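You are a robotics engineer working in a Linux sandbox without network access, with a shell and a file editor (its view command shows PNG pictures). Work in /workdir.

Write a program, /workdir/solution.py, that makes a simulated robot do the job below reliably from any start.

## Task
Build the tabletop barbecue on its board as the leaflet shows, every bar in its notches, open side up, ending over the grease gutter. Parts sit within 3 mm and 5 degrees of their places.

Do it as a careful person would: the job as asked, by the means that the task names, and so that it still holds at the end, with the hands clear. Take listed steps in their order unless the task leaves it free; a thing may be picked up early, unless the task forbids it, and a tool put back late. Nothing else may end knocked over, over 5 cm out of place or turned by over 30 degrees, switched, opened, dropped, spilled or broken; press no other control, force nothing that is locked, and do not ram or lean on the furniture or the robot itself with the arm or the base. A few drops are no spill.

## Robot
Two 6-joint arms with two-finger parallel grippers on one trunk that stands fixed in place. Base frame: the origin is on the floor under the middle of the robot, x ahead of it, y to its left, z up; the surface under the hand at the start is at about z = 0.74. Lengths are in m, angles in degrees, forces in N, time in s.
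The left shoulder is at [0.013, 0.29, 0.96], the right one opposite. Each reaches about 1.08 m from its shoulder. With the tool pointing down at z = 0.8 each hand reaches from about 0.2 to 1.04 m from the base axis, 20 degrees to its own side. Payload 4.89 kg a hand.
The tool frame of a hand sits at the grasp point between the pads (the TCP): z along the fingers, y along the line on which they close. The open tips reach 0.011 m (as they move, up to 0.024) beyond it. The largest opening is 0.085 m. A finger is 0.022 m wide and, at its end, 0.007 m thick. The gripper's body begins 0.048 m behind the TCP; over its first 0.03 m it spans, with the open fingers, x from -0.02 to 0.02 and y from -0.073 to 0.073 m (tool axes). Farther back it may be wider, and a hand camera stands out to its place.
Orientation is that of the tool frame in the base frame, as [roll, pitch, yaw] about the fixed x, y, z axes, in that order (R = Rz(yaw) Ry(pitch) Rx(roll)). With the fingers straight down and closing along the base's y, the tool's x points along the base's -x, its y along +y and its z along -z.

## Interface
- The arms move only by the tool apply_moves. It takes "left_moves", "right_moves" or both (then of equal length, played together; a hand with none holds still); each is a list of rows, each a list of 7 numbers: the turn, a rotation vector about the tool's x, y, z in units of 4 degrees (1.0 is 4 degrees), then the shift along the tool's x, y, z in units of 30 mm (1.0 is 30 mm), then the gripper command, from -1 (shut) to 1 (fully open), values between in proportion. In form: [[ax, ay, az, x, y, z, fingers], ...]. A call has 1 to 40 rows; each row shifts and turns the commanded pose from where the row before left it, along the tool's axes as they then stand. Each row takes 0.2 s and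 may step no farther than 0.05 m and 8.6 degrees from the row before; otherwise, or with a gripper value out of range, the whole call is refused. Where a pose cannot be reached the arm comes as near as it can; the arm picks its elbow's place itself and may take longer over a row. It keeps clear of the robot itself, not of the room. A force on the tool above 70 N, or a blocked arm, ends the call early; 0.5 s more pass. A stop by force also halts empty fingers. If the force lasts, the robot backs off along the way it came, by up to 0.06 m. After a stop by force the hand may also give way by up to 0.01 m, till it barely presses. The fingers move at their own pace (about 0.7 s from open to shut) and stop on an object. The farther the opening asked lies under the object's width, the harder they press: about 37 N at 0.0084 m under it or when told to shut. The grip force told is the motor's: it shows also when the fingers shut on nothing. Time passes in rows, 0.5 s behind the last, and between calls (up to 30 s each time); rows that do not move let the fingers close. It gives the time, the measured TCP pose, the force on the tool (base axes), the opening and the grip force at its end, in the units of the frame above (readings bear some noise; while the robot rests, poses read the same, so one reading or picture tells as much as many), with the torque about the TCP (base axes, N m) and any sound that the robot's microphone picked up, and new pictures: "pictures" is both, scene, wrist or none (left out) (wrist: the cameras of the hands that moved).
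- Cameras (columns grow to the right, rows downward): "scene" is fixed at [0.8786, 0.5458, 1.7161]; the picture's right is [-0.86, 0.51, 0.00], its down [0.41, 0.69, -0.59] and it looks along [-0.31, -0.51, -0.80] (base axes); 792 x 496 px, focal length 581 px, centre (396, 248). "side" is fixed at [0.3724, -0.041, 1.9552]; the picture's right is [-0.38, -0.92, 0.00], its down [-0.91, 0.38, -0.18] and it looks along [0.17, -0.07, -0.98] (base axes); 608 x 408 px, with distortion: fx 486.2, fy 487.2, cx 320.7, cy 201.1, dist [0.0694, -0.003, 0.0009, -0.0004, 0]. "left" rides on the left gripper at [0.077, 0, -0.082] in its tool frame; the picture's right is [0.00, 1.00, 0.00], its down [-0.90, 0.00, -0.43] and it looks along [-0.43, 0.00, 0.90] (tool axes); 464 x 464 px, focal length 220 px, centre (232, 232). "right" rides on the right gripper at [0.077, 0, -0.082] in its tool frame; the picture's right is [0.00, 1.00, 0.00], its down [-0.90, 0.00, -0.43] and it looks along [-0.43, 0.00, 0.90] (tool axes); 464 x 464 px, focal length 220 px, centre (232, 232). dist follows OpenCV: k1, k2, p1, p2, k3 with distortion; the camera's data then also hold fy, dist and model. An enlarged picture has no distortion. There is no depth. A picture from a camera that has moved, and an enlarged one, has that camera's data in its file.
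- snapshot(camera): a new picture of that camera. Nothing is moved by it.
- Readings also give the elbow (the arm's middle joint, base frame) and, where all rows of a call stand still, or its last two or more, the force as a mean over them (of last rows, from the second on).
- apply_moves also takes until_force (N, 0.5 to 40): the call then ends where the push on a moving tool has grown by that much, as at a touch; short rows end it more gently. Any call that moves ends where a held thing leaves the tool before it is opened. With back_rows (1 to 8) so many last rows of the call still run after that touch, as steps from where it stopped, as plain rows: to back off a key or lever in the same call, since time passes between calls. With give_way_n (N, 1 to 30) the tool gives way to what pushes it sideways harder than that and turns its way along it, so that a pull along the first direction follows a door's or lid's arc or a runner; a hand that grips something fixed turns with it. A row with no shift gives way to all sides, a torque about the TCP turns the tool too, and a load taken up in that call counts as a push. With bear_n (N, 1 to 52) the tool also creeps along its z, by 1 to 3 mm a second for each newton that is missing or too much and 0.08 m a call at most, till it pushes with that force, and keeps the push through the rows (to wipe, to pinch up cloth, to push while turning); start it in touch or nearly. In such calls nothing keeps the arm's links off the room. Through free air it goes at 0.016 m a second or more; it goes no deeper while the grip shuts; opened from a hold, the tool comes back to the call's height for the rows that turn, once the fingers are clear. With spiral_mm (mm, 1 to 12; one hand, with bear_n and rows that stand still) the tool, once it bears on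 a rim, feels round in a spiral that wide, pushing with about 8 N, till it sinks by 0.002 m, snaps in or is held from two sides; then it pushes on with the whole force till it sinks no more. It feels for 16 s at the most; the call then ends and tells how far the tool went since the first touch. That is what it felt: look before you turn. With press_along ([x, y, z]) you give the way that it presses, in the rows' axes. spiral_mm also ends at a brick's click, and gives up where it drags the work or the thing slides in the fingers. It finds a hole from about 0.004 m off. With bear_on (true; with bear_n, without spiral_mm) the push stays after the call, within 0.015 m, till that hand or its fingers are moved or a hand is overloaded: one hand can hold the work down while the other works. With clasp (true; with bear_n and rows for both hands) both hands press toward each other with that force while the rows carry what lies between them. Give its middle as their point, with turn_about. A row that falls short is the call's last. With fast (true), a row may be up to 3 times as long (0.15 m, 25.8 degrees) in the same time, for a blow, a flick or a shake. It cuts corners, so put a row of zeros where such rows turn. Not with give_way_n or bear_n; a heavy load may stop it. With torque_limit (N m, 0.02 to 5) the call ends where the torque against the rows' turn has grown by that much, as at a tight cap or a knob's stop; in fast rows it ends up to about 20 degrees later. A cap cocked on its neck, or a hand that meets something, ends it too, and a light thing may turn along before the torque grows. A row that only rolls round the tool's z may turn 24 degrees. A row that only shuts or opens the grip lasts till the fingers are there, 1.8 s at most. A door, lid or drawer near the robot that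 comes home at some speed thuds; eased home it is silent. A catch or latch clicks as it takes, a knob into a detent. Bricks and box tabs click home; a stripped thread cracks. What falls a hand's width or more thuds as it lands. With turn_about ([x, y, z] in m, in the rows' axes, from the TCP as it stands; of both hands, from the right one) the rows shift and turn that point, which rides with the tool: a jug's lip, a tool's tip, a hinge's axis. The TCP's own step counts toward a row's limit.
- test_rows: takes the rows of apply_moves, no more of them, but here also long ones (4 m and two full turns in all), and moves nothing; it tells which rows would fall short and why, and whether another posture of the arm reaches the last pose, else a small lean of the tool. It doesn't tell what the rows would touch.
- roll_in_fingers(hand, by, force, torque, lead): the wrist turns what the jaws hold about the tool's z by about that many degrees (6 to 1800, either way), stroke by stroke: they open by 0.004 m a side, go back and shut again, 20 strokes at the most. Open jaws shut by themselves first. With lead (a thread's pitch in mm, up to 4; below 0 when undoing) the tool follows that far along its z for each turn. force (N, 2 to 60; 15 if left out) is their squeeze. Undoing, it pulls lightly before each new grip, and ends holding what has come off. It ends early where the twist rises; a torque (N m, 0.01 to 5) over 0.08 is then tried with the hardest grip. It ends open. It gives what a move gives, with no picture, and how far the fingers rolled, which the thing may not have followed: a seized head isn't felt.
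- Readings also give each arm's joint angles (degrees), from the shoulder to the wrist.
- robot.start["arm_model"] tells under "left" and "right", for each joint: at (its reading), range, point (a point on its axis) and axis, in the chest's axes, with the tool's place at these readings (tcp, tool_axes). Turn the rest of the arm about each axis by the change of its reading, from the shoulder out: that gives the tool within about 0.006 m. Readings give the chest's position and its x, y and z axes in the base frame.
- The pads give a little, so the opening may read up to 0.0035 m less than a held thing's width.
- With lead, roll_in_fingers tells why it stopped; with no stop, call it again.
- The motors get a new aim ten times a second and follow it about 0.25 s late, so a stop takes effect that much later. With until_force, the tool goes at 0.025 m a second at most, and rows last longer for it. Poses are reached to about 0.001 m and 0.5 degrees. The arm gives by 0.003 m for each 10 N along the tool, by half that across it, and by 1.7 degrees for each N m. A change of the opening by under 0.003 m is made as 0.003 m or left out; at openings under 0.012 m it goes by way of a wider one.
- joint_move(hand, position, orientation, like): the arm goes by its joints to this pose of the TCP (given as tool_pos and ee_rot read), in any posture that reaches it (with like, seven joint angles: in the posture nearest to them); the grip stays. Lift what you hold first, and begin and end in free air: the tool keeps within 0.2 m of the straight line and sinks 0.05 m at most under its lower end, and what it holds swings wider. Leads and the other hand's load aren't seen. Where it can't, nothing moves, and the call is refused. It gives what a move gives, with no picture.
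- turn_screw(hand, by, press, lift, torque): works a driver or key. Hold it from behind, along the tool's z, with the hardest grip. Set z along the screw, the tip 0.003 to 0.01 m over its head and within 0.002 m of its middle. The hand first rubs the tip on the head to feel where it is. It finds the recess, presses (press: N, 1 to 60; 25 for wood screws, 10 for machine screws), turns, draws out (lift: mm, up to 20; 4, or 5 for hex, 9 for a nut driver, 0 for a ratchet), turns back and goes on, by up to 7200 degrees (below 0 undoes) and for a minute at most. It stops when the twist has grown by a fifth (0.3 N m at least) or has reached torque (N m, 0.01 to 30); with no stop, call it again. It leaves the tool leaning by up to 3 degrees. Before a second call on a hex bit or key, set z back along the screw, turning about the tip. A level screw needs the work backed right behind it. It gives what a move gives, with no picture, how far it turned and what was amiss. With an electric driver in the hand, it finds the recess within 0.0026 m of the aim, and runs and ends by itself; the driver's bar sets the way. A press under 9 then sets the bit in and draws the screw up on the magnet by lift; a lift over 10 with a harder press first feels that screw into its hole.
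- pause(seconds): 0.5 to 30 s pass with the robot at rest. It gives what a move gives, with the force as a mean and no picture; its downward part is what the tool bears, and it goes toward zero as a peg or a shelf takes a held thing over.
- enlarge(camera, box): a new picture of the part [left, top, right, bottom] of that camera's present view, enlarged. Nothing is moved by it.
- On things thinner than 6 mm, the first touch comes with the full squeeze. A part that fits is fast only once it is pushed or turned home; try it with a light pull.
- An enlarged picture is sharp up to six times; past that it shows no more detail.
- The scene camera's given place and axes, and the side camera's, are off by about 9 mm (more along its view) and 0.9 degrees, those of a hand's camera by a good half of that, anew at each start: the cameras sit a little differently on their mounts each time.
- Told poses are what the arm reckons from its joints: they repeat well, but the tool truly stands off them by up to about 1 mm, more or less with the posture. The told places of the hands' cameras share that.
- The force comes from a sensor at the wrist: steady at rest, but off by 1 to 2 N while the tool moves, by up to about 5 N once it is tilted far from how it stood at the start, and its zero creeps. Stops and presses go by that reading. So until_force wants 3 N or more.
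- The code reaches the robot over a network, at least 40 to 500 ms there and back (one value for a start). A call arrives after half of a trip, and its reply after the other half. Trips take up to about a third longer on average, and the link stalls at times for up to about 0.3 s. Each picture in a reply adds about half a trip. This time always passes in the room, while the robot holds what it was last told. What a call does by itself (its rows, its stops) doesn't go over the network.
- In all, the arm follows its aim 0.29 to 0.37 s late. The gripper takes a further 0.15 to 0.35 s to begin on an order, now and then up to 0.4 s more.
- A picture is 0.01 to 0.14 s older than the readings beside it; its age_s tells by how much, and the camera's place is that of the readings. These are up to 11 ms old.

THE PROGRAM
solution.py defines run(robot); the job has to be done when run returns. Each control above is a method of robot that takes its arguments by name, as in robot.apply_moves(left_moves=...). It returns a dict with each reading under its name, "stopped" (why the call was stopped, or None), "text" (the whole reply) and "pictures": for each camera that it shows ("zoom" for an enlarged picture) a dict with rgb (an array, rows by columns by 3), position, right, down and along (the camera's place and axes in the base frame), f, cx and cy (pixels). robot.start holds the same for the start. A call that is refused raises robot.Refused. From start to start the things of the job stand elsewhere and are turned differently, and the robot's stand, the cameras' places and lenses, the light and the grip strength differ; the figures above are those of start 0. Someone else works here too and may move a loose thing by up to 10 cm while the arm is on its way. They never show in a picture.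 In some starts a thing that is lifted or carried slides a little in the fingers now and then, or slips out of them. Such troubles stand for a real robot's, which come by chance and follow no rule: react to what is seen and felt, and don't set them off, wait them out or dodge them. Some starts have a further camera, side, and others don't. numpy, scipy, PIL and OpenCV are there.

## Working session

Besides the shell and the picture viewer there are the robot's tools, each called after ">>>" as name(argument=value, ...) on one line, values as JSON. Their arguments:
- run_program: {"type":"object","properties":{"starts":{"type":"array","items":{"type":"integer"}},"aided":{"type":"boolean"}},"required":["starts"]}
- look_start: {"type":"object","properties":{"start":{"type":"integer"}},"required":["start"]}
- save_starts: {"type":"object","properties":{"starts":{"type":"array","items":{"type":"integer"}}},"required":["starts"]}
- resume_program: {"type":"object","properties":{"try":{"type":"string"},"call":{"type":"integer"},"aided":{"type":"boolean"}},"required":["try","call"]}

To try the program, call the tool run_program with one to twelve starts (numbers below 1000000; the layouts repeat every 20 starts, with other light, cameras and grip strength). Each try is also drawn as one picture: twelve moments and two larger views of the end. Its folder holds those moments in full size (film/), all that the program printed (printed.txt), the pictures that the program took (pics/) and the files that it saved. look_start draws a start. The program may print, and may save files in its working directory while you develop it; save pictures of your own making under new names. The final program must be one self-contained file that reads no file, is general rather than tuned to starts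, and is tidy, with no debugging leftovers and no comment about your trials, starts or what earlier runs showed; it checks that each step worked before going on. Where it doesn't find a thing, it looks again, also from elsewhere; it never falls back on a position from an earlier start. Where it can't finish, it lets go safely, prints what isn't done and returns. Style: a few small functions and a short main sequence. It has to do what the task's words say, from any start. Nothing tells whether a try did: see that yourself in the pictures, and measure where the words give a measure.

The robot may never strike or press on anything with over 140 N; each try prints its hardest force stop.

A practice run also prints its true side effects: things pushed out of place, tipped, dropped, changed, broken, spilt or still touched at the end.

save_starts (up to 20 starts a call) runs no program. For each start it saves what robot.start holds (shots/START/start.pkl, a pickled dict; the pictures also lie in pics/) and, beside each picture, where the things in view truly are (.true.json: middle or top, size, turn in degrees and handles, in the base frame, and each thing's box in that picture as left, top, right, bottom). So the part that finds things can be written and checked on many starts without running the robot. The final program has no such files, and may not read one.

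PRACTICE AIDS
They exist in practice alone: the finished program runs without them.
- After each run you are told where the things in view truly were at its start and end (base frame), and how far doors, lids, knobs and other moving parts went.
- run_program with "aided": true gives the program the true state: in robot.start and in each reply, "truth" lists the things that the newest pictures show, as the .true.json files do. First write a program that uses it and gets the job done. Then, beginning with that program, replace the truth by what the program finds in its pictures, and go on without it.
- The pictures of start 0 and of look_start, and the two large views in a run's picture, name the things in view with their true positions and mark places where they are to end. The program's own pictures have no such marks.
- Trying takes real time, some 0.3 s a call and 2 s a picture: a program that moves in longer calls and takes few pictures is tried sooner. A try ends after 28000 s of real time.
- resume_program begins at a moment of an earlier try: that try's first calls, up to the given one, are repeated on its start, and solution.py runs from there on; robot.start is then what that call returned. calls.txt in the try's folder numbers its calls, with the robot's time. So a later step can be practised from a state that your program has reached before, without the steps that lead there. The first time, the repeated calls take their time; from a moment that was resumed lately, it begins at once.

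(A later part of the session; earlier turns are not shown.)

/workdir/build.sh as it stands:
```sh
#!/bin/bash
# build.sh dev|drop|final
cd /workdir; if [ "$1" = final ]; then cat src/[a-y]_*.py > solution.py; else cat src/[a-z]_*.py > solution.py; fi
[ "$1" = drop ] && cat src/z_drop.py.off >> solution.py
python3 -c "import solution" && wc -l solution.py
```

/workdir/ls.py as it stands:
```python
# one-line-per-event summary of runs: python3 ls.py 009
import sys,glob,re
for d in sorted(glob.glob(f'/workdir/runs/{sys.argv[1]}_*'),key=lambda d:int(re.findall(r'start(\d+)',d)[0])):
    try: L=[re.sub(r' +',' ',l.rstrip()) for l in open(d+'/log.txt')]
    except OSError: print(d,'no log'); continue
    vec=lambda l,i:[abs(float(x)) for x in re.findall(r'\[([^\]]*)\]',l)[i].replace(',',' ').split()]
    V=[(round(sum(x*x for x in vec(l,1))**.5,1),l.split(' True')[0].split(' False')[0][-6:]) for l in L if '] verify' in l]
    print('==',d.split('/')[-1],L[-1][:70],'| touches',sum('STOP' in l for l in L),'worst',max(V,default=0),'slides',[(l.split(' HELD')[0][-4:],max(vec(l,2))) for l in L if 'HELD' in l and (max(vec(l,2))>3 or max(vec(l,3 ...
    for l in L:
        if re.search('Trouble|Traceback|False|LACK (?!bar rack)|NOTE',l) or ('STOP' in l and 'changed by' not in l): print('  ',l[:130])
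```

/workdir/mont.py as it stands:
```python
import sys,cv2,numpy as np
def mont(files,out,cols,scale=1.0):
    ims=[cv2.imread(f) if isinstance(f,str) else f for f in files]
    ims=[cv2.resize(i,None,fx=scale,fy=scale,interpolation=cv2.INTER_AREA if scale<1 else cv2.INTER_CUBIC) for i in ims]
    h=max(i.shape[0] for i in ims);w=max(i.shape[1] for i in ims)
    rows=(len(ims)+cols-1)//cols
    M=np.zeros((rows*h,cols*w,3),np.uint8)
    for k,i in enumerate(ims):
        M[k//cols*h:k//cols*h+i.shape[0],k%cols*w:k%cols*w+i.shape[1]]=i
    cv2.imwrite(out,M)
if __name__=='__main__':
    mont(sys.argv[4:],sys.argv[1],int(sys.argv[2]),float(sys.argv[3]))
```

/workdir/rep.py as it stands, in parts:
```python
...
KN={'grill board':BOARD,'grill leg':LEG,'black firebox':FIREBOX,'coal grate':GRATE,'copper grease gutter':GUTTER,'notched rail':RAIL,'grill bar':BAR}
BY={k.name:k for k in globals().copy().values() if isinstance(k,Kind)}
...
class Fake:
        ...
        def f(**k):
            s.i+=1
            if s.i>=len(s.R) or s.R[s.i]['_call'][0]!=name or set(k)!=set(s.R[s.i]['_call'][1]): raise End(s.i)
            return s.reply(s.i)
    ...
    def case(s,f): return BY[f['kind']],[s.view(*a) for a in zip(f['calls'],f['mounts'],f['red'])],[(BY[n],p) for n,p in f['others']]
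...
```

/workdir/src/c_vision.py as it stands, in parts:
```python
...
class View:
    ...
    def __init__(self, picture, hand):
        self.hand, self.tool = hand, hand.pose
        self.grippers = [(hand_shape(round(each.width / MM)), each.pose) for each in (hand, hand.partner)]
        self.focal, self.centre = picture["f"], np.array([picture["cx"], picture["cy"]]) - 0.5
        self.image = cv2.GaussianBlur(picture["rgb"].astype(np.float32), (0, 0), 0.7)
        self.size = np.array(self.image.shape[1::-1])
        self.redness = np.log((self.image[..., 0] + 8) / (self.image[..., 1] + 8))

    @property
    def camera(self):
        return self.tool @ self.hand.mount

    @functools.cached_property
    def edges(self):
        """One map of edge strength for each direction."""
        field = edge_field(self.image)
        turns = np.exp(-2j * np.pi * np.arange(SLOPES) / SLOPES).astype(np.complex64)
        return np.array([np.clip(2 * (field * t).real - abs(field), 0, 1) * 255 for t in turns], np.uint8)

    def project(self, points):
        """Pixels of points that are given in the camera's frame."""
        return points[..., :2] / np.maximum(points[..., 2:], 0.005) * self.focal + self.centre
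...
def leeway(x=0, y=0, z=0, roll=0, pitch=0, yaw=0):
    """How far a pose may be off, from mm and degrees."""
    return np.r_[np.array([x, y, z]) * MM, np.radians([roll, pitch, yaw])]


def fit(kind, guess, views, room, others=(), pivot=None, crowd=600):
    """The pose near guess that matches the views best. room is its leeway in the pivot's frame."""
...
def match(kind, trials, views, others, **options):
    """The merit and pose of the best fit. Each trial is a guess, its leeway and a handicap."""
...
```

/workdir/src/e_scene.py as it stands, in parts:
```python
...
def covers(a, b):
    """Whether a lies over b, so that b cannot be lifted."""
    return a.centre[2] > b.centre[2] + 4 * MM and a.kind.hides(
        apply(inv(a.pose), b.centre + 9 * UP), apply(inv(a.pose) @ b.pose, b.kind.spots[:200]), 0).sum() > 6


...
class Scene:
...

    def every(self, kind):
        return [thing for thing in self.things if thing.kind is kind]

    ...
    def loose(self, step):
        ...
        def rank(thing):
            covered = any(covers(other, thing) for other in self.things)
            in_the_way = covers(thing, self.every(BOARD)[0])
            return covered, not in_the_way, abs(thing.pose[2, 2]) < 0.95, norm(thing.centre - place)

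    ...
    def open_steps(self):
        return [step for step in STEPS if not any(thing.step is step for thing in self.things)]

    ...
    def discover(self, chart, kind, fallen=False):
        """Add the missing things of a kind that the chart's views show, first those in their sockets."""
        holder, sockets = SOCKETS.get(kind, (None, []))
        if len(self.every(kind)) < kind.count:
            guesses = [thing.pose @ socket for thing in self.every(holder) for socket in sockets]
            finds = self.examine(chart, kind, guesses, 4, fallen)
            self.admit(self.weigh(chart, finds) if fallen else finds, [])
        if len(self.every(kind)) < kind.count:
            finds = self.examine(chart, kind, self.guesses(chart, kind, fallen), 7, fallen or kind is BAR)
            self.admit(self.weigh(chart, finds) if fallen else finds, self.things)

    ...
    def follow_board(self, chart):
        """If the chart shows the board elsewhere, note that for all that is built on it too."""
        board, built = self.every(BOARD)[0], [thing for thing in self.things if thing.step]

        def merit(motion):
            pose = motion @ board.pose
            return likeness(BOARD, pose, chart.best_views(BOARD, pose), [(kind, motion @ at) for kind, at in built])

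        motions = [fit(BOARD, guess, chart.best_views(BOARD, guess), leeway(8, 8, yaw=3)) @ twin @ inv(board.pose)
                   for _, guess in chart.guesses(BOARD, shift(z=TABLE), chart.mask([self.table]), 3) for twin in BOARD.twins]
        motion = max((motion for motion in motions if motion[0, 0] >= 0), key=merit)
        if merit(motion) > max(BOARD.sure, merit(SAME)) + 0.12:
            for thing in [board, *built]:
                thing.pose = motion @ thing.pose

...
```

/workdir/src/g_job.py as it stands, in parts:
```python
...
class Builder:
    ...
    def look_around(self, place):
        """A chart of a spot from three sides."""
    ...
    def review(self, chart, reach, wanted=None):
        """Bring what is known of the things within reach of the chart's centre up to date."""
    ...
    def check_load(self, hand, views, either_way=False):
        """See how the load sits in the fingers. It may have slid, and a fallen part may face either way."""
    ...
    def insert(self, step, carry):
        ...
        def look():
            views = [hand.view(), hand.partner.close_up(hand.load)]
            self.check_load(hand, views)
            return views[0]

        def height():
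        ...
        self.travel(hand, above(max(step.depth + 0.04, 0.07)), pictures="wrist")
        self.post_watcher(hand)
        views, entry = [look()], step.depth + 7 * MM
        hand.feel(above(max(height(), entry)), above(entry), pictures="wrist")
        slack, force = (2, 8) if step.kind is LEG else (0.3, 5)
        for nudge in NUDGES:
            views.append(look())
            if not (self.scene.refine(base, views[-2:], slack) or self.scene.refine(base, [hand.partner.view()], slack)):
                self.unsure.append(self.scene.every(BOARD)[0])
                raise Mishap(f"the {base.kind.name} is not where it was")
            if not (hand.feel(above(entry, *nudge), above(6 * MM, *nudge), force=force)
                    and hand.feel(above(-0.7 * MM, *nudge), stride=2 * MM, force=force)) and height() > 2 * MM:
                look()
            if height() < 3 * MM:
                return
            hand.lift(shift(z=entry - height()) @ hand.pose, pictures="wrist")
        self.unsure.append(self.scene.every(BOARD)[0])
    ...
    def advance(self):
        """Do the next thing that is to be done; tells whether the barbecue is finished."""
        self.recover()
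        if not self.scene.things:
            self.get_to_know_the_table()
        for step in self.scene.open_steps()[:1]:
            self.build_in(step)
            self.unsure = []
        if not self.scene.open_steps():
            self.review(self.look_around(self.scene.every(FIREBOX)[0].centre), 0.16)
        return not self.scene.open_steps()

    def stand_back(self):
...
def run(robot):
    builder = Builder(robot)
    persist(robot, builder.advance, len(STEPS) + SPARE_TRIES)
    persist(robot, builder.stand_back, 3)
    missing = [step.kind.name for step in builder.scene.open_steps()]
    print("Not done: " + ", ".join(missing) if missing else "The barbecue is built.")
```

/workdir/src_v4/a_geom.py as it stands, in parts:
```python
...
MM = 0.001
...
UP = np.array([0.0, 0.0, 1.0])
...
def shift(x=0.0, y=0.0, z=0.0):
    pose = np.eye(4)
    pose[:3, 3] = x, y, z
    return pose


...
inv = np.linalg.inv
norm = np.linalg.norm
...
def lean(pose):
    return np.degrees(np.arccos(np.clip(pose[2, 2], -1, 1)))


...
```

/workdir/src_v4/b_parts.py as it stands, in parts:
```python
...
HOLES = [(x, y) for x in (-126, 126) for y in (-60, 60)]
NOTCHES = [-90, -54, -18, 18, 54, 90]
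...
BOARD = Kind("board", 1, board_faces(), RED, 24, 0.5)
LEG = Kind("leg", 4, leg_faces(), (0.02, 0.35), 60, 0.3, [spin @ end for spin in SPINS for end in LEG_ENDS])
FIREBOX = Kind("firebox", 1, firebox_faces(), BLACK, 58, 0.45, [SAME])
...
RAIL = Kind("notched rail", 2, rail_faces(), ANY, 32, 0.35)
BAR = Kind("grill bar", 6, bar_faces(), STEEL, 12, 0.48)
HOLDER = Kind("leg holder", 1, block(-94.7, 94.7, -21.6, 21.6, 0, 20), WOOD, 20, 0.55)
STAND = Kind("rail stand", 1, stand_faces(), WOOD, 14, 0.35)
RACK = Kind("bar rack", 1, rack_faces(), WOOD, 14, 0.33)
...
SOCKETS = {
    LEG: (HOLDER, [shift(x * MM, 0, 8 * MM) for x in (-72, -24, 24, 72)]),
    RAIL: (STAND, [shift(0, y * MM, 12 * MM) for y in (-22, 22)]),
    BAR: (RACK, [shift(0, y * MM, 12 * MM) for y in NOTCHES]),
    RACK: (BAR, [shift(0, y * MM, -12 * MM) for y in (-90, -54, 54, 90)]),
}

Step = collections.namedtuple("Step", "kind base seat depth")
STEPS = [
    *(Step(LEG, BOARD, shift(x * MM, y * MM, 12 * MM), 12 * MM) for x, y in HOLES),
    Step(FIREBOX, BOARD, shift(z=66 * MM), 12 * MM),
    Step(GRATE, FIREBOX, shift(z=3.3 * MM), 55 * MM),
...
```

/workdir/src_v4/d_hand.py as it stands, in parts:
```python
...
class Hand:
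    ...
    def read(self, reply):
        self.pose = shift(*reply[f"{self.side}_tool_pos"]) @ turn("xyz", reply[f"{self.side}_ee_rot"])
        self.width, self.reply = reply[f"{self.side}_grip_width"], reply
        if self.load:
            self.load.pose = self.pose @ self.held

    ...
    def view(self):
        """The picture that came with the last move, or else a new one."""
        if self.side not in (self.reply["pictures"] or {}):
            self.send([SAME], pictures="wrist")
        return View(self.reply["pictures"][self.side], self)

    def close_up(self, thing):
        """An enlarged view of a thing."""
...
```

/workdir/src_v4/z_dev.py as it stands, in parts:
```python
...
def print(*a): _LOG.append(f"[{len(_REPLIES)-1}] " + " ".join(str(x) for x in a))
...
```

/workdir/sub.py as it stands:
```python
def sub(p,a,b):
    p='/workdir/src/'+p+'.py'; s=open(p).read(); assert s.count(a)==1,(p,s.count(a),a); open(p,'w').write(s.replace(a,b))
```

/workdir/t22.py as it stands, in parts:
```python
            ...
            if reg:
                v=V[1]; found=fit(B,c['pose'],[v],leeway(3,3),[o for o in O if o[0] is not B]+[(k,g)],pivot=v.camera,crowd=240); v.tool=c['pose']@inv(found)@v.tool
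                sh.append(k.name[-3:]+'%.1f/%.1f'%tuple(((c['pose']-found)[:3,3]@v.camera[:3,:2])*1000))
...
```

```bash
cd /workdir && sed -i 's/leeway(3,3),\[o for o/leeway(3),[o for o/' t22.py && (timeout 560 python3 t22.py '015_start4[0-5]' > /tmp/a.txt 2>&1 & timeout 560 python3 t22.py '015_start4[7-9]' '015_start5*' > /tmp/b.txt 2>&1; wait); tail -6 /tmp/a.txt; tail -6 /tmp/b.txt
```

```text
leg 37 [0.94 0.64 1.51 0.89 0.64 1.24] [1.6 1.6 2.9 1.6 1.5 2.8]
firebox 6 [0.91 0.5  0.31 1.01 0.43 0.28] [1.4 0.8 0.5 1.4 0.8 0.3]
coal grate 6 [0.6  0.36 0.29 0.59 0.22 0.29] [1.1 0.7 0.4 1.  0.3 0.4]
grease gutter 6 [1.16 1.16 0.27 1.29 0.9  0.24] [1.8 2.4 0.4 1.8 1.6 0.4]
notched rail 13 [0.87 0.56 0.24 0.84 0.82 0.33] [1.7 1.  0.4 1.3 1.7 0.7]
grill bar 36 [0.9  0.6  0.88 0.8  0.57 0.88] [1.6 1.4 4.1 1.7 1.2 4.1]
leg 22 [0.56 0.62 0.38 0.56 0.54 0.45] [1.  1.3 0.6 1.  1.2 1.3]
firebox 5 [1.39 0.69 0.43 1.32 0.67 0.38] [1.8 0.9 0.8 1.8 1.1 0.7]
coal grate 5 [1.21 0.67 0.34 1.06 0.28 0.3 ] [1.8 1.3 0.6 1.7 0.5 0.5]
grease gutter 10 [0.77 0.75 0.31 0.81 0.69 0.4 ] [1.2 1.1 0.4 1.2 1.2 0.8]
notched rail 10 [1.04 0.68 0.27 1.04 0.68 0.28] [1.5 1.7 0.3 1.6 1.7 0.4]
grill bar 30 [0.97 0.75 0.33 1.56 0.85 0.48] [2.  2.  1.  5.  2.1 2.2]
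```

```bash
cd /workdir; for r in 011 015; do python3 ls.py $r | grep == | sed 's/The barbecue is built.//' | cut -c1-260; done; grep -h "leg HELD" runs/01[135]_start*/log.txt | sed 's/  */ /g' | python3 -c "
import sys,re
for l in sys.stdin:
    v=[[float(x) for x in g.replace(',',' ').split()] for g in re.findall(r'\[([^\]]*)\]',l)]
    if abs(v[3][1])>1.2 or max(map(abs,v[2]))>1.8: print(l.strip())
"
```

```text
== 011_start1 [288]  | touches 3 worst (1.4, 'll bar') slides []
== 011_start6 [291]  | touches 2 worst (1.7, 'll bar') slides []
== 011_start7 [293]  | touches 2 worst (1.8, 'irebox') slides []
== 011_start9 [304]  | touches 3 worst (1.8, 'll bar') slides []
== 011_start11 [301]  | touches 1 worst (1.2, 'll bar') slides []
== 011_start12 [288]  | touches 4 worst (1.4, 'll bar') slides []
== 011_start13 [294]  | touches 3 worst (1.4, 'll bar') slides []
== 011_start14 [329]  | touches 5 worst (1.6, 'irebox') slides []
== 011_start15 [288]  | touches 3 worst (1.6, 'll bar') slides []
== 011_start18 [547] Not done: grill bar | touches 7 worst (4.2, 'll bar') slides [(' bar', 4.4)]
== 011_start19 [287]  | touches 1 worst (1.6, 'irebox') slides []
== 015_start40 [292]  | touches 6 worst (2.3, 'll bar') slides []
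== 015_start41 [288]  | touches 7 worst (1.7, 'll bar') slides [(' bar', 1.5)]
== 015_start42 [288]  | touches 2 worst (2.0, 'll bar') slides [(' leg', 1.2), ('rail', 6.5)]
== 015_start43 [411]  | touches 15 worst (2.5, 'll bar') slides [(' leg', 0.9), (' leg', 0.4), ('rail', 4.1), (' bar', 3.4)]
== 015_start44 [288]  | touches 3 worst (1.5, 'll bar') slides []
== 015_start45 [288]  | touches 2 worst (1.9, 'll bar') slides []
== 015_start46 [563] Not done: leg, leg, leg, leg, firebox, coal grate, grease gutter | touches 0 worst 0 slides []
== 015_start47 [288]  | touches 5 worst (2.1, 'll bar') slides []
== 015_start48 [334]  | touches 8 worst (2.5, 'gutter') slides [(' leg', 12.9)]
== 015_start49 [315]  | touches 4 worst (1.8, 'll bar') slides [(' leg', 11.0), ('rate', 4.7)]
== 015_start50 [301]  | touches 3 worst (1.4, 'irebox') slides []
== 015_start51 [316]  | touches 5 worst (2.1, 'll bar') slides []
[99] fit leg HELD True [0.53, 0.73] [-0.4 -0.1 0.7] [0. 1.4 0. ]
[68] fit leg HELD True [0.61, 0.54] [0.1 0.1 2.3] [ 0.1 -0. -0. ]
[113] fit leg HELD True [0.47, 0.6] [-0.4 0. 0.7] [ 0. 1.5 -0. ]
[116] fit leg HELD True [0.51, 0.81] [ 0.1 -0.5 -0.7] [-0.1 2. -0. ]
[34] fit leg HELD True [0.54, 0.79] [ 0.6 -0.3 -0.4] [0.1 1.8 0. ]
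[50] fit leg HELD True [0.39, 0.74] [ 1.7 -0.5 0.2] [-0. -1.4 0. ]
[52] fit leg HELD True [0.52, 0.51] [-0.9 0. -1. ] [0.1 1.7 0. ]
[66] fit leg HELD True [0.61, 0.68] [-0.1 -0.1 1.2] [ 0.1 3.1 -0. ]
[82] fit leg HELD True [0.7, 0.76] [ 0.1 -0.1 0.4] [ 0.1 1.9 -0. ]
[53] fit leg HELD True [0.48, 0.65] [ 0.9 -0.2 0.1] [ 0. 3. -0.]
[158] fit leg HELD True [0.5, 0.66] [ 0. -0.1 0.4] [ 0. 2.9 -0. ]
[66] fit leg HELD True [0.47, 0.82] [ 0.9 0. 12.9] [ 0.1 0.8 -0. ]
[50] fit leg HELD True [0.52, 0.76] [ 0.7 0.2 11. ] [-0. -0.6 -0. ]
[50] fit leg HELD True [0.57, 0.74] [0.5 0.3 0. ] [0.1 1.6 0. ]
```

```bash
cd /workdir && cat > t23.py <<'EOF'
# first look at held legs: variants. python3 t23.py RUNGLOBS
from rep import *
from builtins import print
for d in sorted(sum((glob.glob('runs/'+g) for g in sys.argv[1:]),[])):
    F=Fake(d[5:]); L=[f for f in F.F if 'disc' not in f['o']]
    for z,a,b,c in zip(L,L[1:],L[2:],L[3:]):
        if a['kind']!='leg' or 'pivot' in z['o'] or 'pivot' not in a['o'] or 'pivot' not in b['o'] or 'crowd' not in c['o'] or 'pivot' in c['o']: continue
        k,V,O=F.case(a); O=[(kk,c['pose'] if kk is BOARD else p) for kk,p in O]; g=a['guess']
        T=F.R[a['calls'][0]]['truth']; t=min((t for t in T if KN.get(t['name']) is k),key=lambda t:norm(t['centre']-(g@k.middle)[:3,3]))
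        out=[]
        for reg in (0,1):
            if reg:
                v=V[1]; found=fit(BOARD,c['pose'],[v],leeway(3),[o for o in O if o[0] is not BOARD]+[(k,g)],pivot=v.camera,crowd=240); v.tool=c['pose']@inv(found)@v.tool
                out.append('| reg %.1f'%((c['pose']-found)[:3,3]@v.camera[:3,0]*1000))
            for r in [leeway(1.5,0.5,1.5,.5,0.7,0.5),leeway(6,1,10,.5,8,1)]:
                m,p=match(k,[(g,r,0)],V,O,**a['o']); P=a['o']['pivot']; dd=inv(P)@p@inv(g)@P
                out.append('%.3f x%.1f z%.1f p%.1f,'%(m,dd[0,3]*1000,dd[2,3]*1000,np.degrees(dd[0,2])))
        print(d[5:].replace('_start','/'),max(a['calls']),'t',t['tilt'],*out,flush=True)
EOF
(timeout 560 python3 t23.py '015_start4[0-5]' > /tmp/a.txt 2>&1 & timeout 560 python3 t23.py '015_start4[7-9]' '015_start5*' > /tmp/b.txt 2>&1; wait); cat /tmp/a.txt /tmp/b.txt
```

```text
015/40 34 t 1 0.602 x0.5 z-1.3 p-0.0, 0.634 x0.5 z-1.4 p-0.4, | reg -0.4 0.634 x0.3 z-1.2 p-0.2, 0.629 x0.3 z-1.4 p-0.7,
015/40 50 t 0 0.600 x0.3 z-1.0 p-0.1, 0.598 x0.2 z-1.1 p-0.8, | reg 0.5 0.584 x0.5 z-1.1 p0.1, 0.599 x0.5 z-1.2 p-0.3,
015/40 66 t 0 0.565 x1.3 z-1.7 p0.2, 0.568 x1.4 z-2.0 p0.2, | reg -3.5 0.402 x-0.2 z-0.2 p-0.1, 0.502 x-0.3 z-1.6 p-2.9,
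015/40 82 t 0 0.693 x0.5 z-1.3 p-0.2, 0.682 x0.7 z-1.6 p-0.7, | reg -0.1 0.695 x0.4 z-1.3 p-0.2, 0.670 x0.7 z-1.6 p-0.8,
015/41 34 t 0 0.600 x1.1 z-0.6 p0.5, 0.633 x0.6 z-0.4 p1.8, | reg -1.5 0.626 x-0.1 z-0.3 p0.1, 0.620 x-0.2 z-0.3 p0.3,
015/41 50 t 0 0.555 x0.7 z-0.5 p0.3, 0.578 x1.8 z0.2 p-1.4, | reg -0.7 0.621 x0.7 z-0.1 p-0.3, 0.593 x0.8 z-0.2 p-1.2,
015/41 66 t 0 0.556 x1.0 z-0.2 p0.4, 0.550 x0.5 z-0.1 p1.7, | reg -1.1 0.554 x0.1 z0.0 p0.2, 0.560 x-0.1 z0.0 p0.7,
015/41 82 t 0 0.594 x0.2 z-0.7 p0.3, 0.595 x-0.1 z-0.7 p0.8, | reg -1.1 0.598 x-0.6 z-0.5 p-0.1, 0.595 x-0.5 z-0.7 p-0.3,
015/42 34 t 0 0.638 x0.4 z-0.7 p0.1, 0.628 x0.4 z-0.8 p0.1, | reg -0.7 0.638 x-0.1 z-0.5 p-0.2, 0.632 x0.0 z-0.7 p-0.5,
015/42 50 t 0 0.707 x1.0 z-0.9 p0.3, 0.721 x0.9 z-0.8 p0.5, | reg 0.2 0.705 x1.1 z-0.9 p0.4, 0.720 x1.0 z-0.8 p0.7,
015/42 66 t 0 0.509 x1.0 z-1.0 p0.3, 0.632 x-0.1 z1.2 p3.1, | reg 1.1 0.438 x-0.5 z0.2 p0.1, 0.621 x0.4 z1.3 p4.3,
015/42 82 t 0 0.687 x0.6 z-0.1 p0.6, 0.720 x0.1 z0.4 p1.9, | reg -0.8 0.714 x-0.0 z0.1 p0.4, 0.710 x-0.3 z0.4 p1.1,
015/43 35 t 0 0.608 x-0.6 z0.3 p0.0, 0.610 x-0.6 z0.3 p0.1, | reg -0.2 0.620 x-0.4 z0.2 p0.1, 0.624 x-0.4 z0.3 p0.1,
015/43 53 t 0 0.369 x-0.3 z0.1 p0.0, 0.537 x0.9 z0.1 p3.0, | reg -0.8 0.537 x1.1 z-0.2 p0.4, 0.546 x0.5 z0.1 p1.9,
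015/43 58 t 3 0.513 x0.1 z0.1 p0.1, 0.510 x-0.0 z0.3 p0.7, | reg -2.0 0.518 x-1.3 z0.7 p-0.4, 0.525 x-1.4 z0.9 p-0.5,
015/43 63 t 3 0.527 x0.4 z-0.3 p0.0, 0.527 x0.4 z-0.3 p0.0, | reg -2.2 0.531 x-1.3 z0.3 p-0.5, 0.527 x-0.6 z-0.3 p-2.4,
015/43 68 t 3 0.532 x-0.3 z0.3 p0.0, 0.527 x-0.4 z0.4 p0.1, | reg -2.3 0.525 x-1.1 z0.6 p-0.4, 0.510 x-0.9 z0.4 p-1.1,
015/43 73 t 3 0.520 x-0.0 z0.2 p0.1, 0.515 x-0.1 z0.3 p0.4, | reg -2.2 0.510 x-1.6 z0.6 p-0.5, 0.517 x-1.1 z0.1 p-2.1,
015/43 78 t 2 0.531 x0.1 z0.0 p0.1, 0.526 x0.0 z0.1 p0.3, | reg -2.3 0.560 x-1.6 z0.5 p-0.6, 0.567 x-1.0 z-0.1 p-2.3,
015/43 106 t 3 0.497 x-0.1 z-0.2 p-0.2, 0.505 x0.1 z-0.5 p-0.9, | reg -2.4 0.503 x-2.1 z-0.4 p-0.4, 0.535 x-1.2 z-0.6 p-3.5,
015/43 111 t 3 0.510 x-0.3 z0.2 p-0.1, 0.517 x-0.3 z0.2 p-0.4, | reg -1.9 0.524 x-1.8 z0.4 p-0.5, 0.527 x-1.1 z0.0 p-2.6,
015/43 116 t 2 0.510 x-0.1 z0.1 p-0.1, 0.514 x-0.1 z0.1 p-0.0, | reg -1.9 0.535 x-1.5 z0.2 p-0.5, 0.532 x-0.9 z-0.0 p-2.2,
015/43 132 t 0 0.560 x1.6 z-0.6 p0.6, 0.578 x1.2 z-0.3 p1.7, | reg -1.5 0.595 x0.5 z-0.3 p0.1, 0.595 x0.5 z-0.3 p0.1,
015/43 137 t 1 0.489 x-0.2 z0.3 p0.4, 0.529 x-1.1 z1.8 p2.6, | reg -1.8 0.518 x-1.5 z1.0 p-0.2, 0.524 x-1.7 z1.2 p-0.0,
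015/43 142 t 1 0.484 x-0.1 z0.6 p0.3, 0.529 x-1.0 z1.9 p2.3, | reg -1.6 0.488 x-1.4 z1.1 p-0.2, 0.500 x-1.5 z1.3 p-0.2,
015/43 158 t 0 0.527 x1.2 z0.3 p0.3, 0.553 x0.0 z0.4 p2.9, | reg 0.2 0.517 x1.4 z0.3 p0.4, 0.550 x-0.0 z0.4 p3.0,
015/43 163 t 3 0.523 x-0.1 z0.0 p0.1, 0.527 x-0.2 z0.1 p0.3, | reg -1.4 0.538 x-1.1 z0.4 p-0.4, 0.524 x-0.9 z0.2 p-1.1,
015/43 168 t 3 0.517 x0.2 z-0.1 p0.1, 0.533 x0.0 z0.1 p0.5, | reg -1.5 0.527 x-0.9 z0.3 p-0.4, 0.515 x-0.7 z0.2 p-0.9,
015/43 192 t 180 0.633 x-0.5 z-0.5 p0.0, 0.645 x-0.6 z-0.6 p-0.0, | reg 0.6 0.618 x-0.9 z-0.9 p-0.1, 0.612 x-0.9 z-1.0 p-0.4,
015/44 34 t 0 0.645 x0.1 z-0.3 p0.1, 0.641 x0.0 z-0.3 p0.1, | reg -0.0 0.645 x0.0 z-0.3 p0.1, 0.641 x0.0 z-0.3 p0.1,
015/44 50 t 1 0.529 x0.1 z-0.3 p-0.2, 0.543 x0.2 z-0.4 p-0.5, | reg 0.2 0.526 x0.2 z-0.4 p-0.1, 0.542 x0.3 z-0.5 p-0.3,
015/44 66 t 0 0.625 x-0.1 z-0.1 p0.3, 0.642 x-0.2 z-0.0 p0.6, | reg 0.2 0.634 x0.0 z-0.1 p0.3, 0.636 x-0.1 z-0.1 p0.7,
015/44 82 t 1 0.655 x-0.1 z-0.6 p-0.2, 0.622 x0.1 z-1.3 p-2.1, | reg 0.0 0.657 x-0.1 z-0.6 p-0.2, 0.619 x0.1 z-1.2 p-2.0,
015/45 34 t 0 0.599 x1.3 z-0.7 p0.5, 0.615 x1.2 z-0.8 p0.8, | reg -1.8 0.582 x-0.0 z-0.3 p-0.3, 0.589 x0.2 z-0.5 p-0.7,
015/45 50 t 0 0.602 x0.3 z-0.2 p0.2, 0.597 x0.2 z-0.2 p0.3, | reg -0.8 0.605 x-0.3 z-0.1 p-0.2, 0.606 x-0.2 z-0.2 p-0.5,
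015/45 66 t 0 0.610 x0.8 z-0.8 p0.2, 0.621 x0.8 z-0.9 p0.3, | reg -0.9 0.599 x0.1 z-0.5 p-0.1, 0.615 x0.3 z-0.7 p-0.5,
015/45 82 t 0 0.601 x0.5 z-0.4 p0.3, 0.595 x0.3 z-0.4 p0.7, | reg -0.9 0.598 x-0.2 z-0.1 p-0.0, 0.590 x-0.2 z-0.2 p-0.1,
015/47 34 t 0 0.643 x0.1 z-0.3 p0.3, 0.643 x-0.1 z-0.1 p0.8, | reg 0.2 0.637 x0.3 z-0.3 p0.4, 0.641 x-0.0 z-0.1 p1.0,
015/47 50 t 0 0.577 x0.4 z-1.0 p0.2, 0.585 x0.3 z-0.9 p0.4, | reg 0.2 0.575 x0.6 z-1.0 p0.2, 0.580 x0.5 z-1.0 p0.5,
015/47 66 t 0 0.605 x0.4 z-0.8 p0.3, 0.599 x0.3 z-0.8 p0.5, | reg -0.2 0.600 x0.2 z-0.8 p0.2, 0.601 x0.2 z-0.7 p0.4,
015/47 82 t 1 0.567 x-0.2 z0.0 p0.1, 0.575 x-0.2 z0.1 p0.4, | reg -0.1 0.577 x-0.3 z0.1 p0.1, 0.582 x-0.3 z0.1 p0.3,
015/48 34 t 1 0.597 x0.1 z-0.1 p0.1, 0.592 x0.1 z-0.1 p0.2, | reg 0.0 0.592 x0.2 z-0.1 p0.1, 0.578 x0.2 z-0.1 p0.2,
015/48 50 t 1 0.614 x0.9 z0.2 p-0.2, 0.599 x1.2 z0.3 p-1.1, | reg -0.3 0.638 x0.6 z0.0 p-0.2, 0.629 x0.6 z-0.1 p-0.7,
015/48 66 t 0 0.196 x1.1 z0.1 p0.0, 0.643 x0.9 z12.8 p0.8, | reg -1.2 0.207 x0.1 z0.9 p-0.0, 0.627 x0.0 z13.2 p-0.0,
015/48 82 t 0 0.549 x0.9 z-0.4 p0.4, 0.560 x0.5 z-0.3 p1.4, | reg -1.0 0.560 x0.1 z-0.2 p0.2, 0.554 x-0.1 z-0.1 p0.5,
015/49 34 t 0 0.606 x0.5 z-0.0 p-0.2, 0.591 x0.6 z-0.1 p-0.8, | reg 0.1 0.599 x0.7 z-0.0 p-0.2, 0.581 x0.7 z-0.1 p-0.8,
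015/49 50 t 0 0.332 x0.5 z1.7 p-0.2, 0.648 x0.7 z11.0 p-0.7, | reg -0.2 0.281 x0.2 z-1.5 p-0.0, 0.669 x0.5 z11.0 p-0.7,
015/49 66 t 1 0.648 x0.0 z0.4 p0.3, 0.654 x-0.3 z0.6 p1.1, | reg -0.3 0.642 x-0.2 z0.4 p0.3, 0.649 x-0.4 z0.7 p0.8,
015/49 82 t 0 0.659 x0.5 z-0.0 p0.5, 0.680 x0.1 z0.2 p1.4, | reg 4.5 0.466 x-0.3 z-0.2 p-0.0, 0.512 x2.7 z-0.8 p5.8,
015/50 34 t 0 0.556 x1.1 z-0.7 p0.4, 0.580 x0.7 z-0.4 p1.5, | reg -1.5 0.592 x-0.1 z-0.1 p0.1, 0.591 x-0.1 z-0.1 p0.2,
015/50 50 t 1 0.603 x0.8 z-0.3 p0.4, 0.636 x0.5 z0.0 p1.6, | reg -0.8 0.649 x0.2 z-0.2 p0.2, 0.649 x0.1 z-0.1 p0.7,
015/50 66 t 0 0.603 x0.9 z-1.1 p0.2, 0.611 x0.9 z-1.1 p0.3, | reg -0.9 0.627 x0.3 z-0.9 p-0.2, 0.615 x0.5 z-1.0 p-0.6,
015/50 82 t 0 0.559 x0.7 z-1.5 p0.0, 0.536 x0.9 z-1.7 p-0.1, | reg -0.7 0.582 x0.2 z-1.2 p-0.1, 0.550 x0.4 z-1.5 p-0.7,
015/50 87 t 1 0.559 x-0.4 z0.3 p-0.1, 0.591 x-0.6 z0.8 p0.7, | reg -0.6 0.545 x-0.8 z0.5 p-0.2, 0.536 x-0.8 z0.5 p-0.7,
015/50 92 t 0 0.598 x-0.1 z0.2 p-0.0, 0.596 x-0.1 z0.3 p0.0, | reg -0.5 0.580 x-0.4 z0.3 p-0.1, 0.582 x-0.4 z0.4 p-0.4,
015/51 34 t 0 0.583 x-0.1 z-0.6 p-0.1, 0.566 x-0.0 z-0.7 p-0.4, | reg 0.1 0.599 x-0.1 z-0.6 p-0.1, 0.572 x0.0 z-0.7 p-0.3,
015/51 50 t 0 0.590 x-0.4 z0.7 p-0.4, 0.585 x-0.2 z0.3 p-1.6, | reg 1.4 0.593 x0.5 z0.3 p-0.0, 0.597 x0.5 z0.3 p-0.1,
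015/51 66 t 0 0.539 x-0.2 z-0.6 p-0.2, 0.531 x0.2 z-1.2 p-1.3, | reg -3.3 0.413 x0.5 z-0.8 p0.2, 0.422 x0.6 z-0.7 p0.8,
015/51 82 t 0 0.639 x0.9 z-1.1 p0.1, 0.650 x1.0 z-1.3 p0.0, | reg -2.6 0.582 x-1.3 z0.5 p-0.3, 0.607 x-0.4 z-1.0 p-2.4,
```

```bash
cd /workdir; cat > t24.py <<'EOF'
# nominal vs fitted in-hand pose, error relative to the base: python3 t24.py RUNGLOBS
from rep import *
from builtins import print
S=collections.defaultdict(list); E=collections.defaultdict(list)
for d in sorted(sum((glob.glob('runs/'+g) for g in sys.argv[1:]),[])):
    F=Fake(d[5:]); L=[f for f in F.F if 'disc' not in f['o']]
    for z,a,b,c in zip(L,L[1:],L[2:],L[3:]):
        if 'pivot' in z['o'] or 'pivot' not in a['o'] or 'pivot' not in b['o'] or 'crowd' not in c['o'] or 'pivot' in c['o'] or z['kind']!=a['kind']: continue
        k=BY[b['kind']]; B=BY[c['kind']]; g=b['o']['pivot']@inv(a['o']['pivot'])@a['guess']
        T=F.R[b['calls'][0]]['truth']; t=min((t for t in T if KN.get(t['name']) is k),key=lambda t:norm(t['centre']-(g@k.middle)[:3,3])); tb=[t for t in T if KN.get(t['name']) is B]
        if not tb: continue
        cen=lambda k,p:(p@k.middle@shift(0,-0.016*(k is FIREBOX)))[:3,3]; row=[]
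        for p in g,b['pose']:
            e=(cen(k,p)-cen(B,c['pose'])-np.subtract(t['centre'],tb[0]['centre']))*1000; y=b['o']['pivot'][:3,1]; row+=[e@np.cross(UP,y),e@y,e[2]]
        if abs(row[2])>2.5 or abs(row[0])>2: print(d[5:],max(a['calls']),k.name,np.round(row,1),t['tilt'],round(lean(b['pose']),1))
        if abs(row[2])<2.5: S[k.name].append(row)
for k,v in S.items(): print(k,len(v),'mean',np.mean(v,0).round(1),'rms',np.sqrt(np.mean(np.square(v),0)).round(2),'max',np.max(np.abs(v),0).round(1))
EOF
python3 t24.py '015_*' '011_*' | sed 's/  */ /g'
```

```text
011_start12 141 grease gutter [-0.4 0.2 2.6 -0.6 0.4 0.6] 0 0.4
011_start9 190 notched rail [-1.4 -0.8 2.6 -1.2 -0.5 0.7] 0 0.1
015_start41 191 grill bar [ 1.1 -1. 2.7 1.2 -1.1 -1. ] 2 1.6
015_start42 158 notched rail [0.5 0.1 7.1 0.1 0.5 0.6] 0 0.1
015_start43 265 grease gutter [-0.2 0.5 3.9 -0.1 0.3 1.8] 0 0.2
015_start43 298 notched rail [-0.3 0.8 4.6 -0.2 0.6 0.9] 0 0.2
015_start43 379 grill bar [-0.4 -0.2 3.1 -1.3 -0.5 -0.8] 2 1.9
015_start48 66 leg [ 0.3 -0.5 13.1 1.2 -0.5 0.2] 1 0.2
015_start48 317 grill bar [0.5 0.1 2.6 0.4 0.3 0.6] 2 2.2
015_start49 50 leg [-0.8 -0.3 12.4 -0.2 -0.2 1. ] 1 0.3
015_start49 170 notched rail [ 0. -1.8 4.6 -0.4 -1.5 1.3] 0 0.5
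015_start51 205 grill bar [ 0.1 0.8 2.7 0.7 1. -0.2] 2 1.7
leg 88 mean [-0.1 0.1 0.1 0. 0. 0.4] rms [0.56 0.58 0.49 0.64 0.5 0.75] max [1.8 1.4 2.4 1.8 1.2 1.7]
firebox 22 mean [ 0.4 0.4 1.1 0.1 0.4 -0.1] rms [0.73 1.04 1.09 0.66 0.94 0.7 ] max [1.5 1.7 1.6 1.5 1.9 1.5]
coal grate 22 mean [ 0.2 -0.1 0.1 0.2 -0.1 0.2] rms [0.84 0.47 0.35 0.68 0.5 0.49] max [2. 1. 0.8 1.7 1.2 0.9]
grease gutter 22 mean [ 0.2 -0.2 0.1 0. 0. 0.7] rms [0.62 0.68 0.62 0.64 0.62 0.87] max [1.2 1.2 1.9 1.3 1.2 1.4]
notched rail 40 mean [-0.2 -0.1 0. -0.1 0. 0.2] rms [0.7 0.73 0.49 0.65 0.73 0.66] max [1.9 1.6 2.3 2.3 1.4 2. ]
grill bar 128 mean [-0.1 0. 0.2 -0.1 0.2 0.1] rms [0.66 0.55 0.63 0.68 0.58 0.59] max [1.9 1.7 2.4 1.9 1.3 1.6]
```

```bash
cd /workdir && cat > /tmp/e.py <<'EOF'
from sub import sub
sub('g_job','''            views = [hand.view(), hand.partner.close_up(hand.load)]
            self.check_load(hand, views)
            return views[0]
''','''            views, gripped = [hand.view(), hand.partner.close_up(hand.load)], hand.held
            self.check_load(hand, views)
            slide = inv(gripped @ LEG.middle) @ hand.held @ LEG.middle
            if step.kind is LEG and norm(slide[:2, 3]) < 2.5 * MM and lean(slide) < 4:
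                # Unless a leg has clearly left its line, the grip tells that line better than the pictures do.
                hand.held = gripped @ shift(z=slide[2, 3])
            return views[0]
''')
sub('g_job','''        if not self.scene.open_steps():
            self.review(self.look_around(self.scene.every(FIREBOX)[0].centre), 0.16)
        return not self.scene.open_steps()
''','''        # The work is looked over twice: before the firebox covers the legs, and at the end.
        if all(step.kind is FIREBOX for step in self.scene.open_steps()[:1]):
            self.review(self.look_around(self.scene.board.centre), 0.16, LEG)
        return not self.scene.open_steps()
''')
sub('b_parts','''    LEG: (HOLDER, [shift(x * MM, 0, 8 * MM) for x in (-72, -24, 24, 72)]),
    RAIL: (STAND, [shift(0, y * MM, 12 * MM) for y in (-22, 22)]),
    BAR: (RACK, [shift(0, y * MM, 12 * MM) for y in NOTCHES]),
    RACK: (BAR, [shift(0, y * MM, -12 * MM) for y in (-90, -54, 54, 90)]),
''','''    (LEG, HOLDER): [shift(x * MM, 0, 8 * MM) for x in (-72, -24, 24, 72)],
    (LEG, BOARD): [shift(x * MM, y * MM, 12 * MM) for x, y in HOLES],
    (RAIL, STAND): [shift(0, y * MM, 12 * MM) for y in (-22, 22)],
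    (BAR, RACK): [shift(0, y * MM, 12 * MM) for y in NOTCHES],
    (RACK, BAR): [shift(0, y * MM, -12 * MM) for y in (-90, -54, 54, 90)],
''')
sub('b_parts','''    *(Step(LEG, BOARD, shift(x * MM, y * MM, 12 * MM), 12 * MM) for x, y in HOLES),
''','''    *(Step(LEG, BOARD, socket, 12 * MM) for socket in SOCKETS[LEG, BOARD]),
''')
sub('e_scene','''        holder, sockets = SOCKETS.get(kind, (None, []))
        if len(self.every(kind)) < kind.count:
            guesses = [thing.pose @ socket for thing in self.every(holder) for socket in sockets]
''','''        if len(self.every(kind)) < kind.count:
            guesses = [pose @ socket for holder, pose in self.things for socket in SOCKETS.get((kind, holder), ())]
''')
sub('e_scene','''    def every(self, kind):
''','''    @property
    def board(self):
        return self.every(BOARD)[0]

    def every(self, kind):
''')
import re
for f in ('e_scene','g_job'):
    p=f'src/{f}.py'; s=open(p).read()
    s=s.replace('self.scene.every(BOARD)[0]','self.scene.board').replace('covers(thing, self.every(BOARD)[0])','covers(thing, self.board)').replace('board, built = self.every(BOARD)[0],','board, built = self.board,')
    open(p,'w').write(s)
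EOF
cp /tmp/e.py e_tmp.py && python3 e_tmp.py && rm e_tmp.py && grep -n "every(BOARD)\|SOCKETS" src/*.py | cut -c1-150; cat t13.py
```

```text
src/b_parts.py:135:SOCKETS = {
src/b_parts.py:145:    *(Step(LEG, BOARD, socket, 12 * MM) for socket in SOCKETS[LEG, BOARD]),
src/e_scene.py:66:        return self.every(BOARD)[0]
src/e_scene.py:148:            guesses = [pose @ socket for holder, pose in self.things for socket in SOCKETS.get((kind, holder), ())]
src/e_scene.py:157:        self.table, self.things = chart.table_top(), self.every(BOARD)
# survey detection on recorded runs: python3 t13.py 'RUNGLOB'
from rep import *
from builtins import print
for d in sorted(sum((glob.glob('runs/'+g) for g in sys.argv[1:]),[])):
    F=Fake(d[5:]); C=[i for i,r in enumerate(F.R) if r['pictures'] and i][:16]; V=[F.view(c) for c in C]; t0=time.time()
    T=list({tuple(t['centre']):t for c in [0]+C for t in F.R[c].get('truth') or []}.values()); b=[t for t in T if t['name']=='grill board'][0]
    sc=Scene(); sc.things=[Thing(BOARD,shift(*b['centre'][:2],TABLE)@turn('z',b['yaw']))]; ch=Chart(V); sc.table=ch.table_top()
    sc.take_stock(ch)
    bad=[t['name'] for t in T if t['name'] in KN and min([norm(x.centre-t['centre']) for x in sc.every(KN[t['name']])]+[9])>(0.02 if 'fire' in t['name'] else 0.006)]
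    L=lambda t:round(100*likeness(*t,ch.best_views(*t),sc.besides(t)))
    print(d[5:],'BAD' if bad else '',bad,{k.name[-4:]:[L(t) for t in sc.every(k)] for k in (HOLDER,STAND,RACK)},'bars',min(map(L,sc.every(BAR))),'lean',[round(lean(t.pose)) for t in sc.things if lean(t.pose)>.5],round(time.time()-t0),flush=True)
```

```bash
cd /workdir && ./build.sh dev && timeout 300 python3 dry.py 3 6 2>&1 | tail -3 && rm -rf src_v5 && cp -r src src_v5; df -h /workdir | tail -1; du -sh runs
```

```text
1489 solution.py
3 l0 l0 l0 l1 l0 r0 r0 r0 r0 r0 r0 r0 r0 r0 r0 2192 [0.28 0.17] 10
6 l0 l0 l0 l0 l0 l0 r0 r0 r0 l0 l0 r0 r0 r0 r0 2266 [0.27 0.18] 14
/dev/vda        252G  4.7G   77G   6% /
3.2G	runs
```

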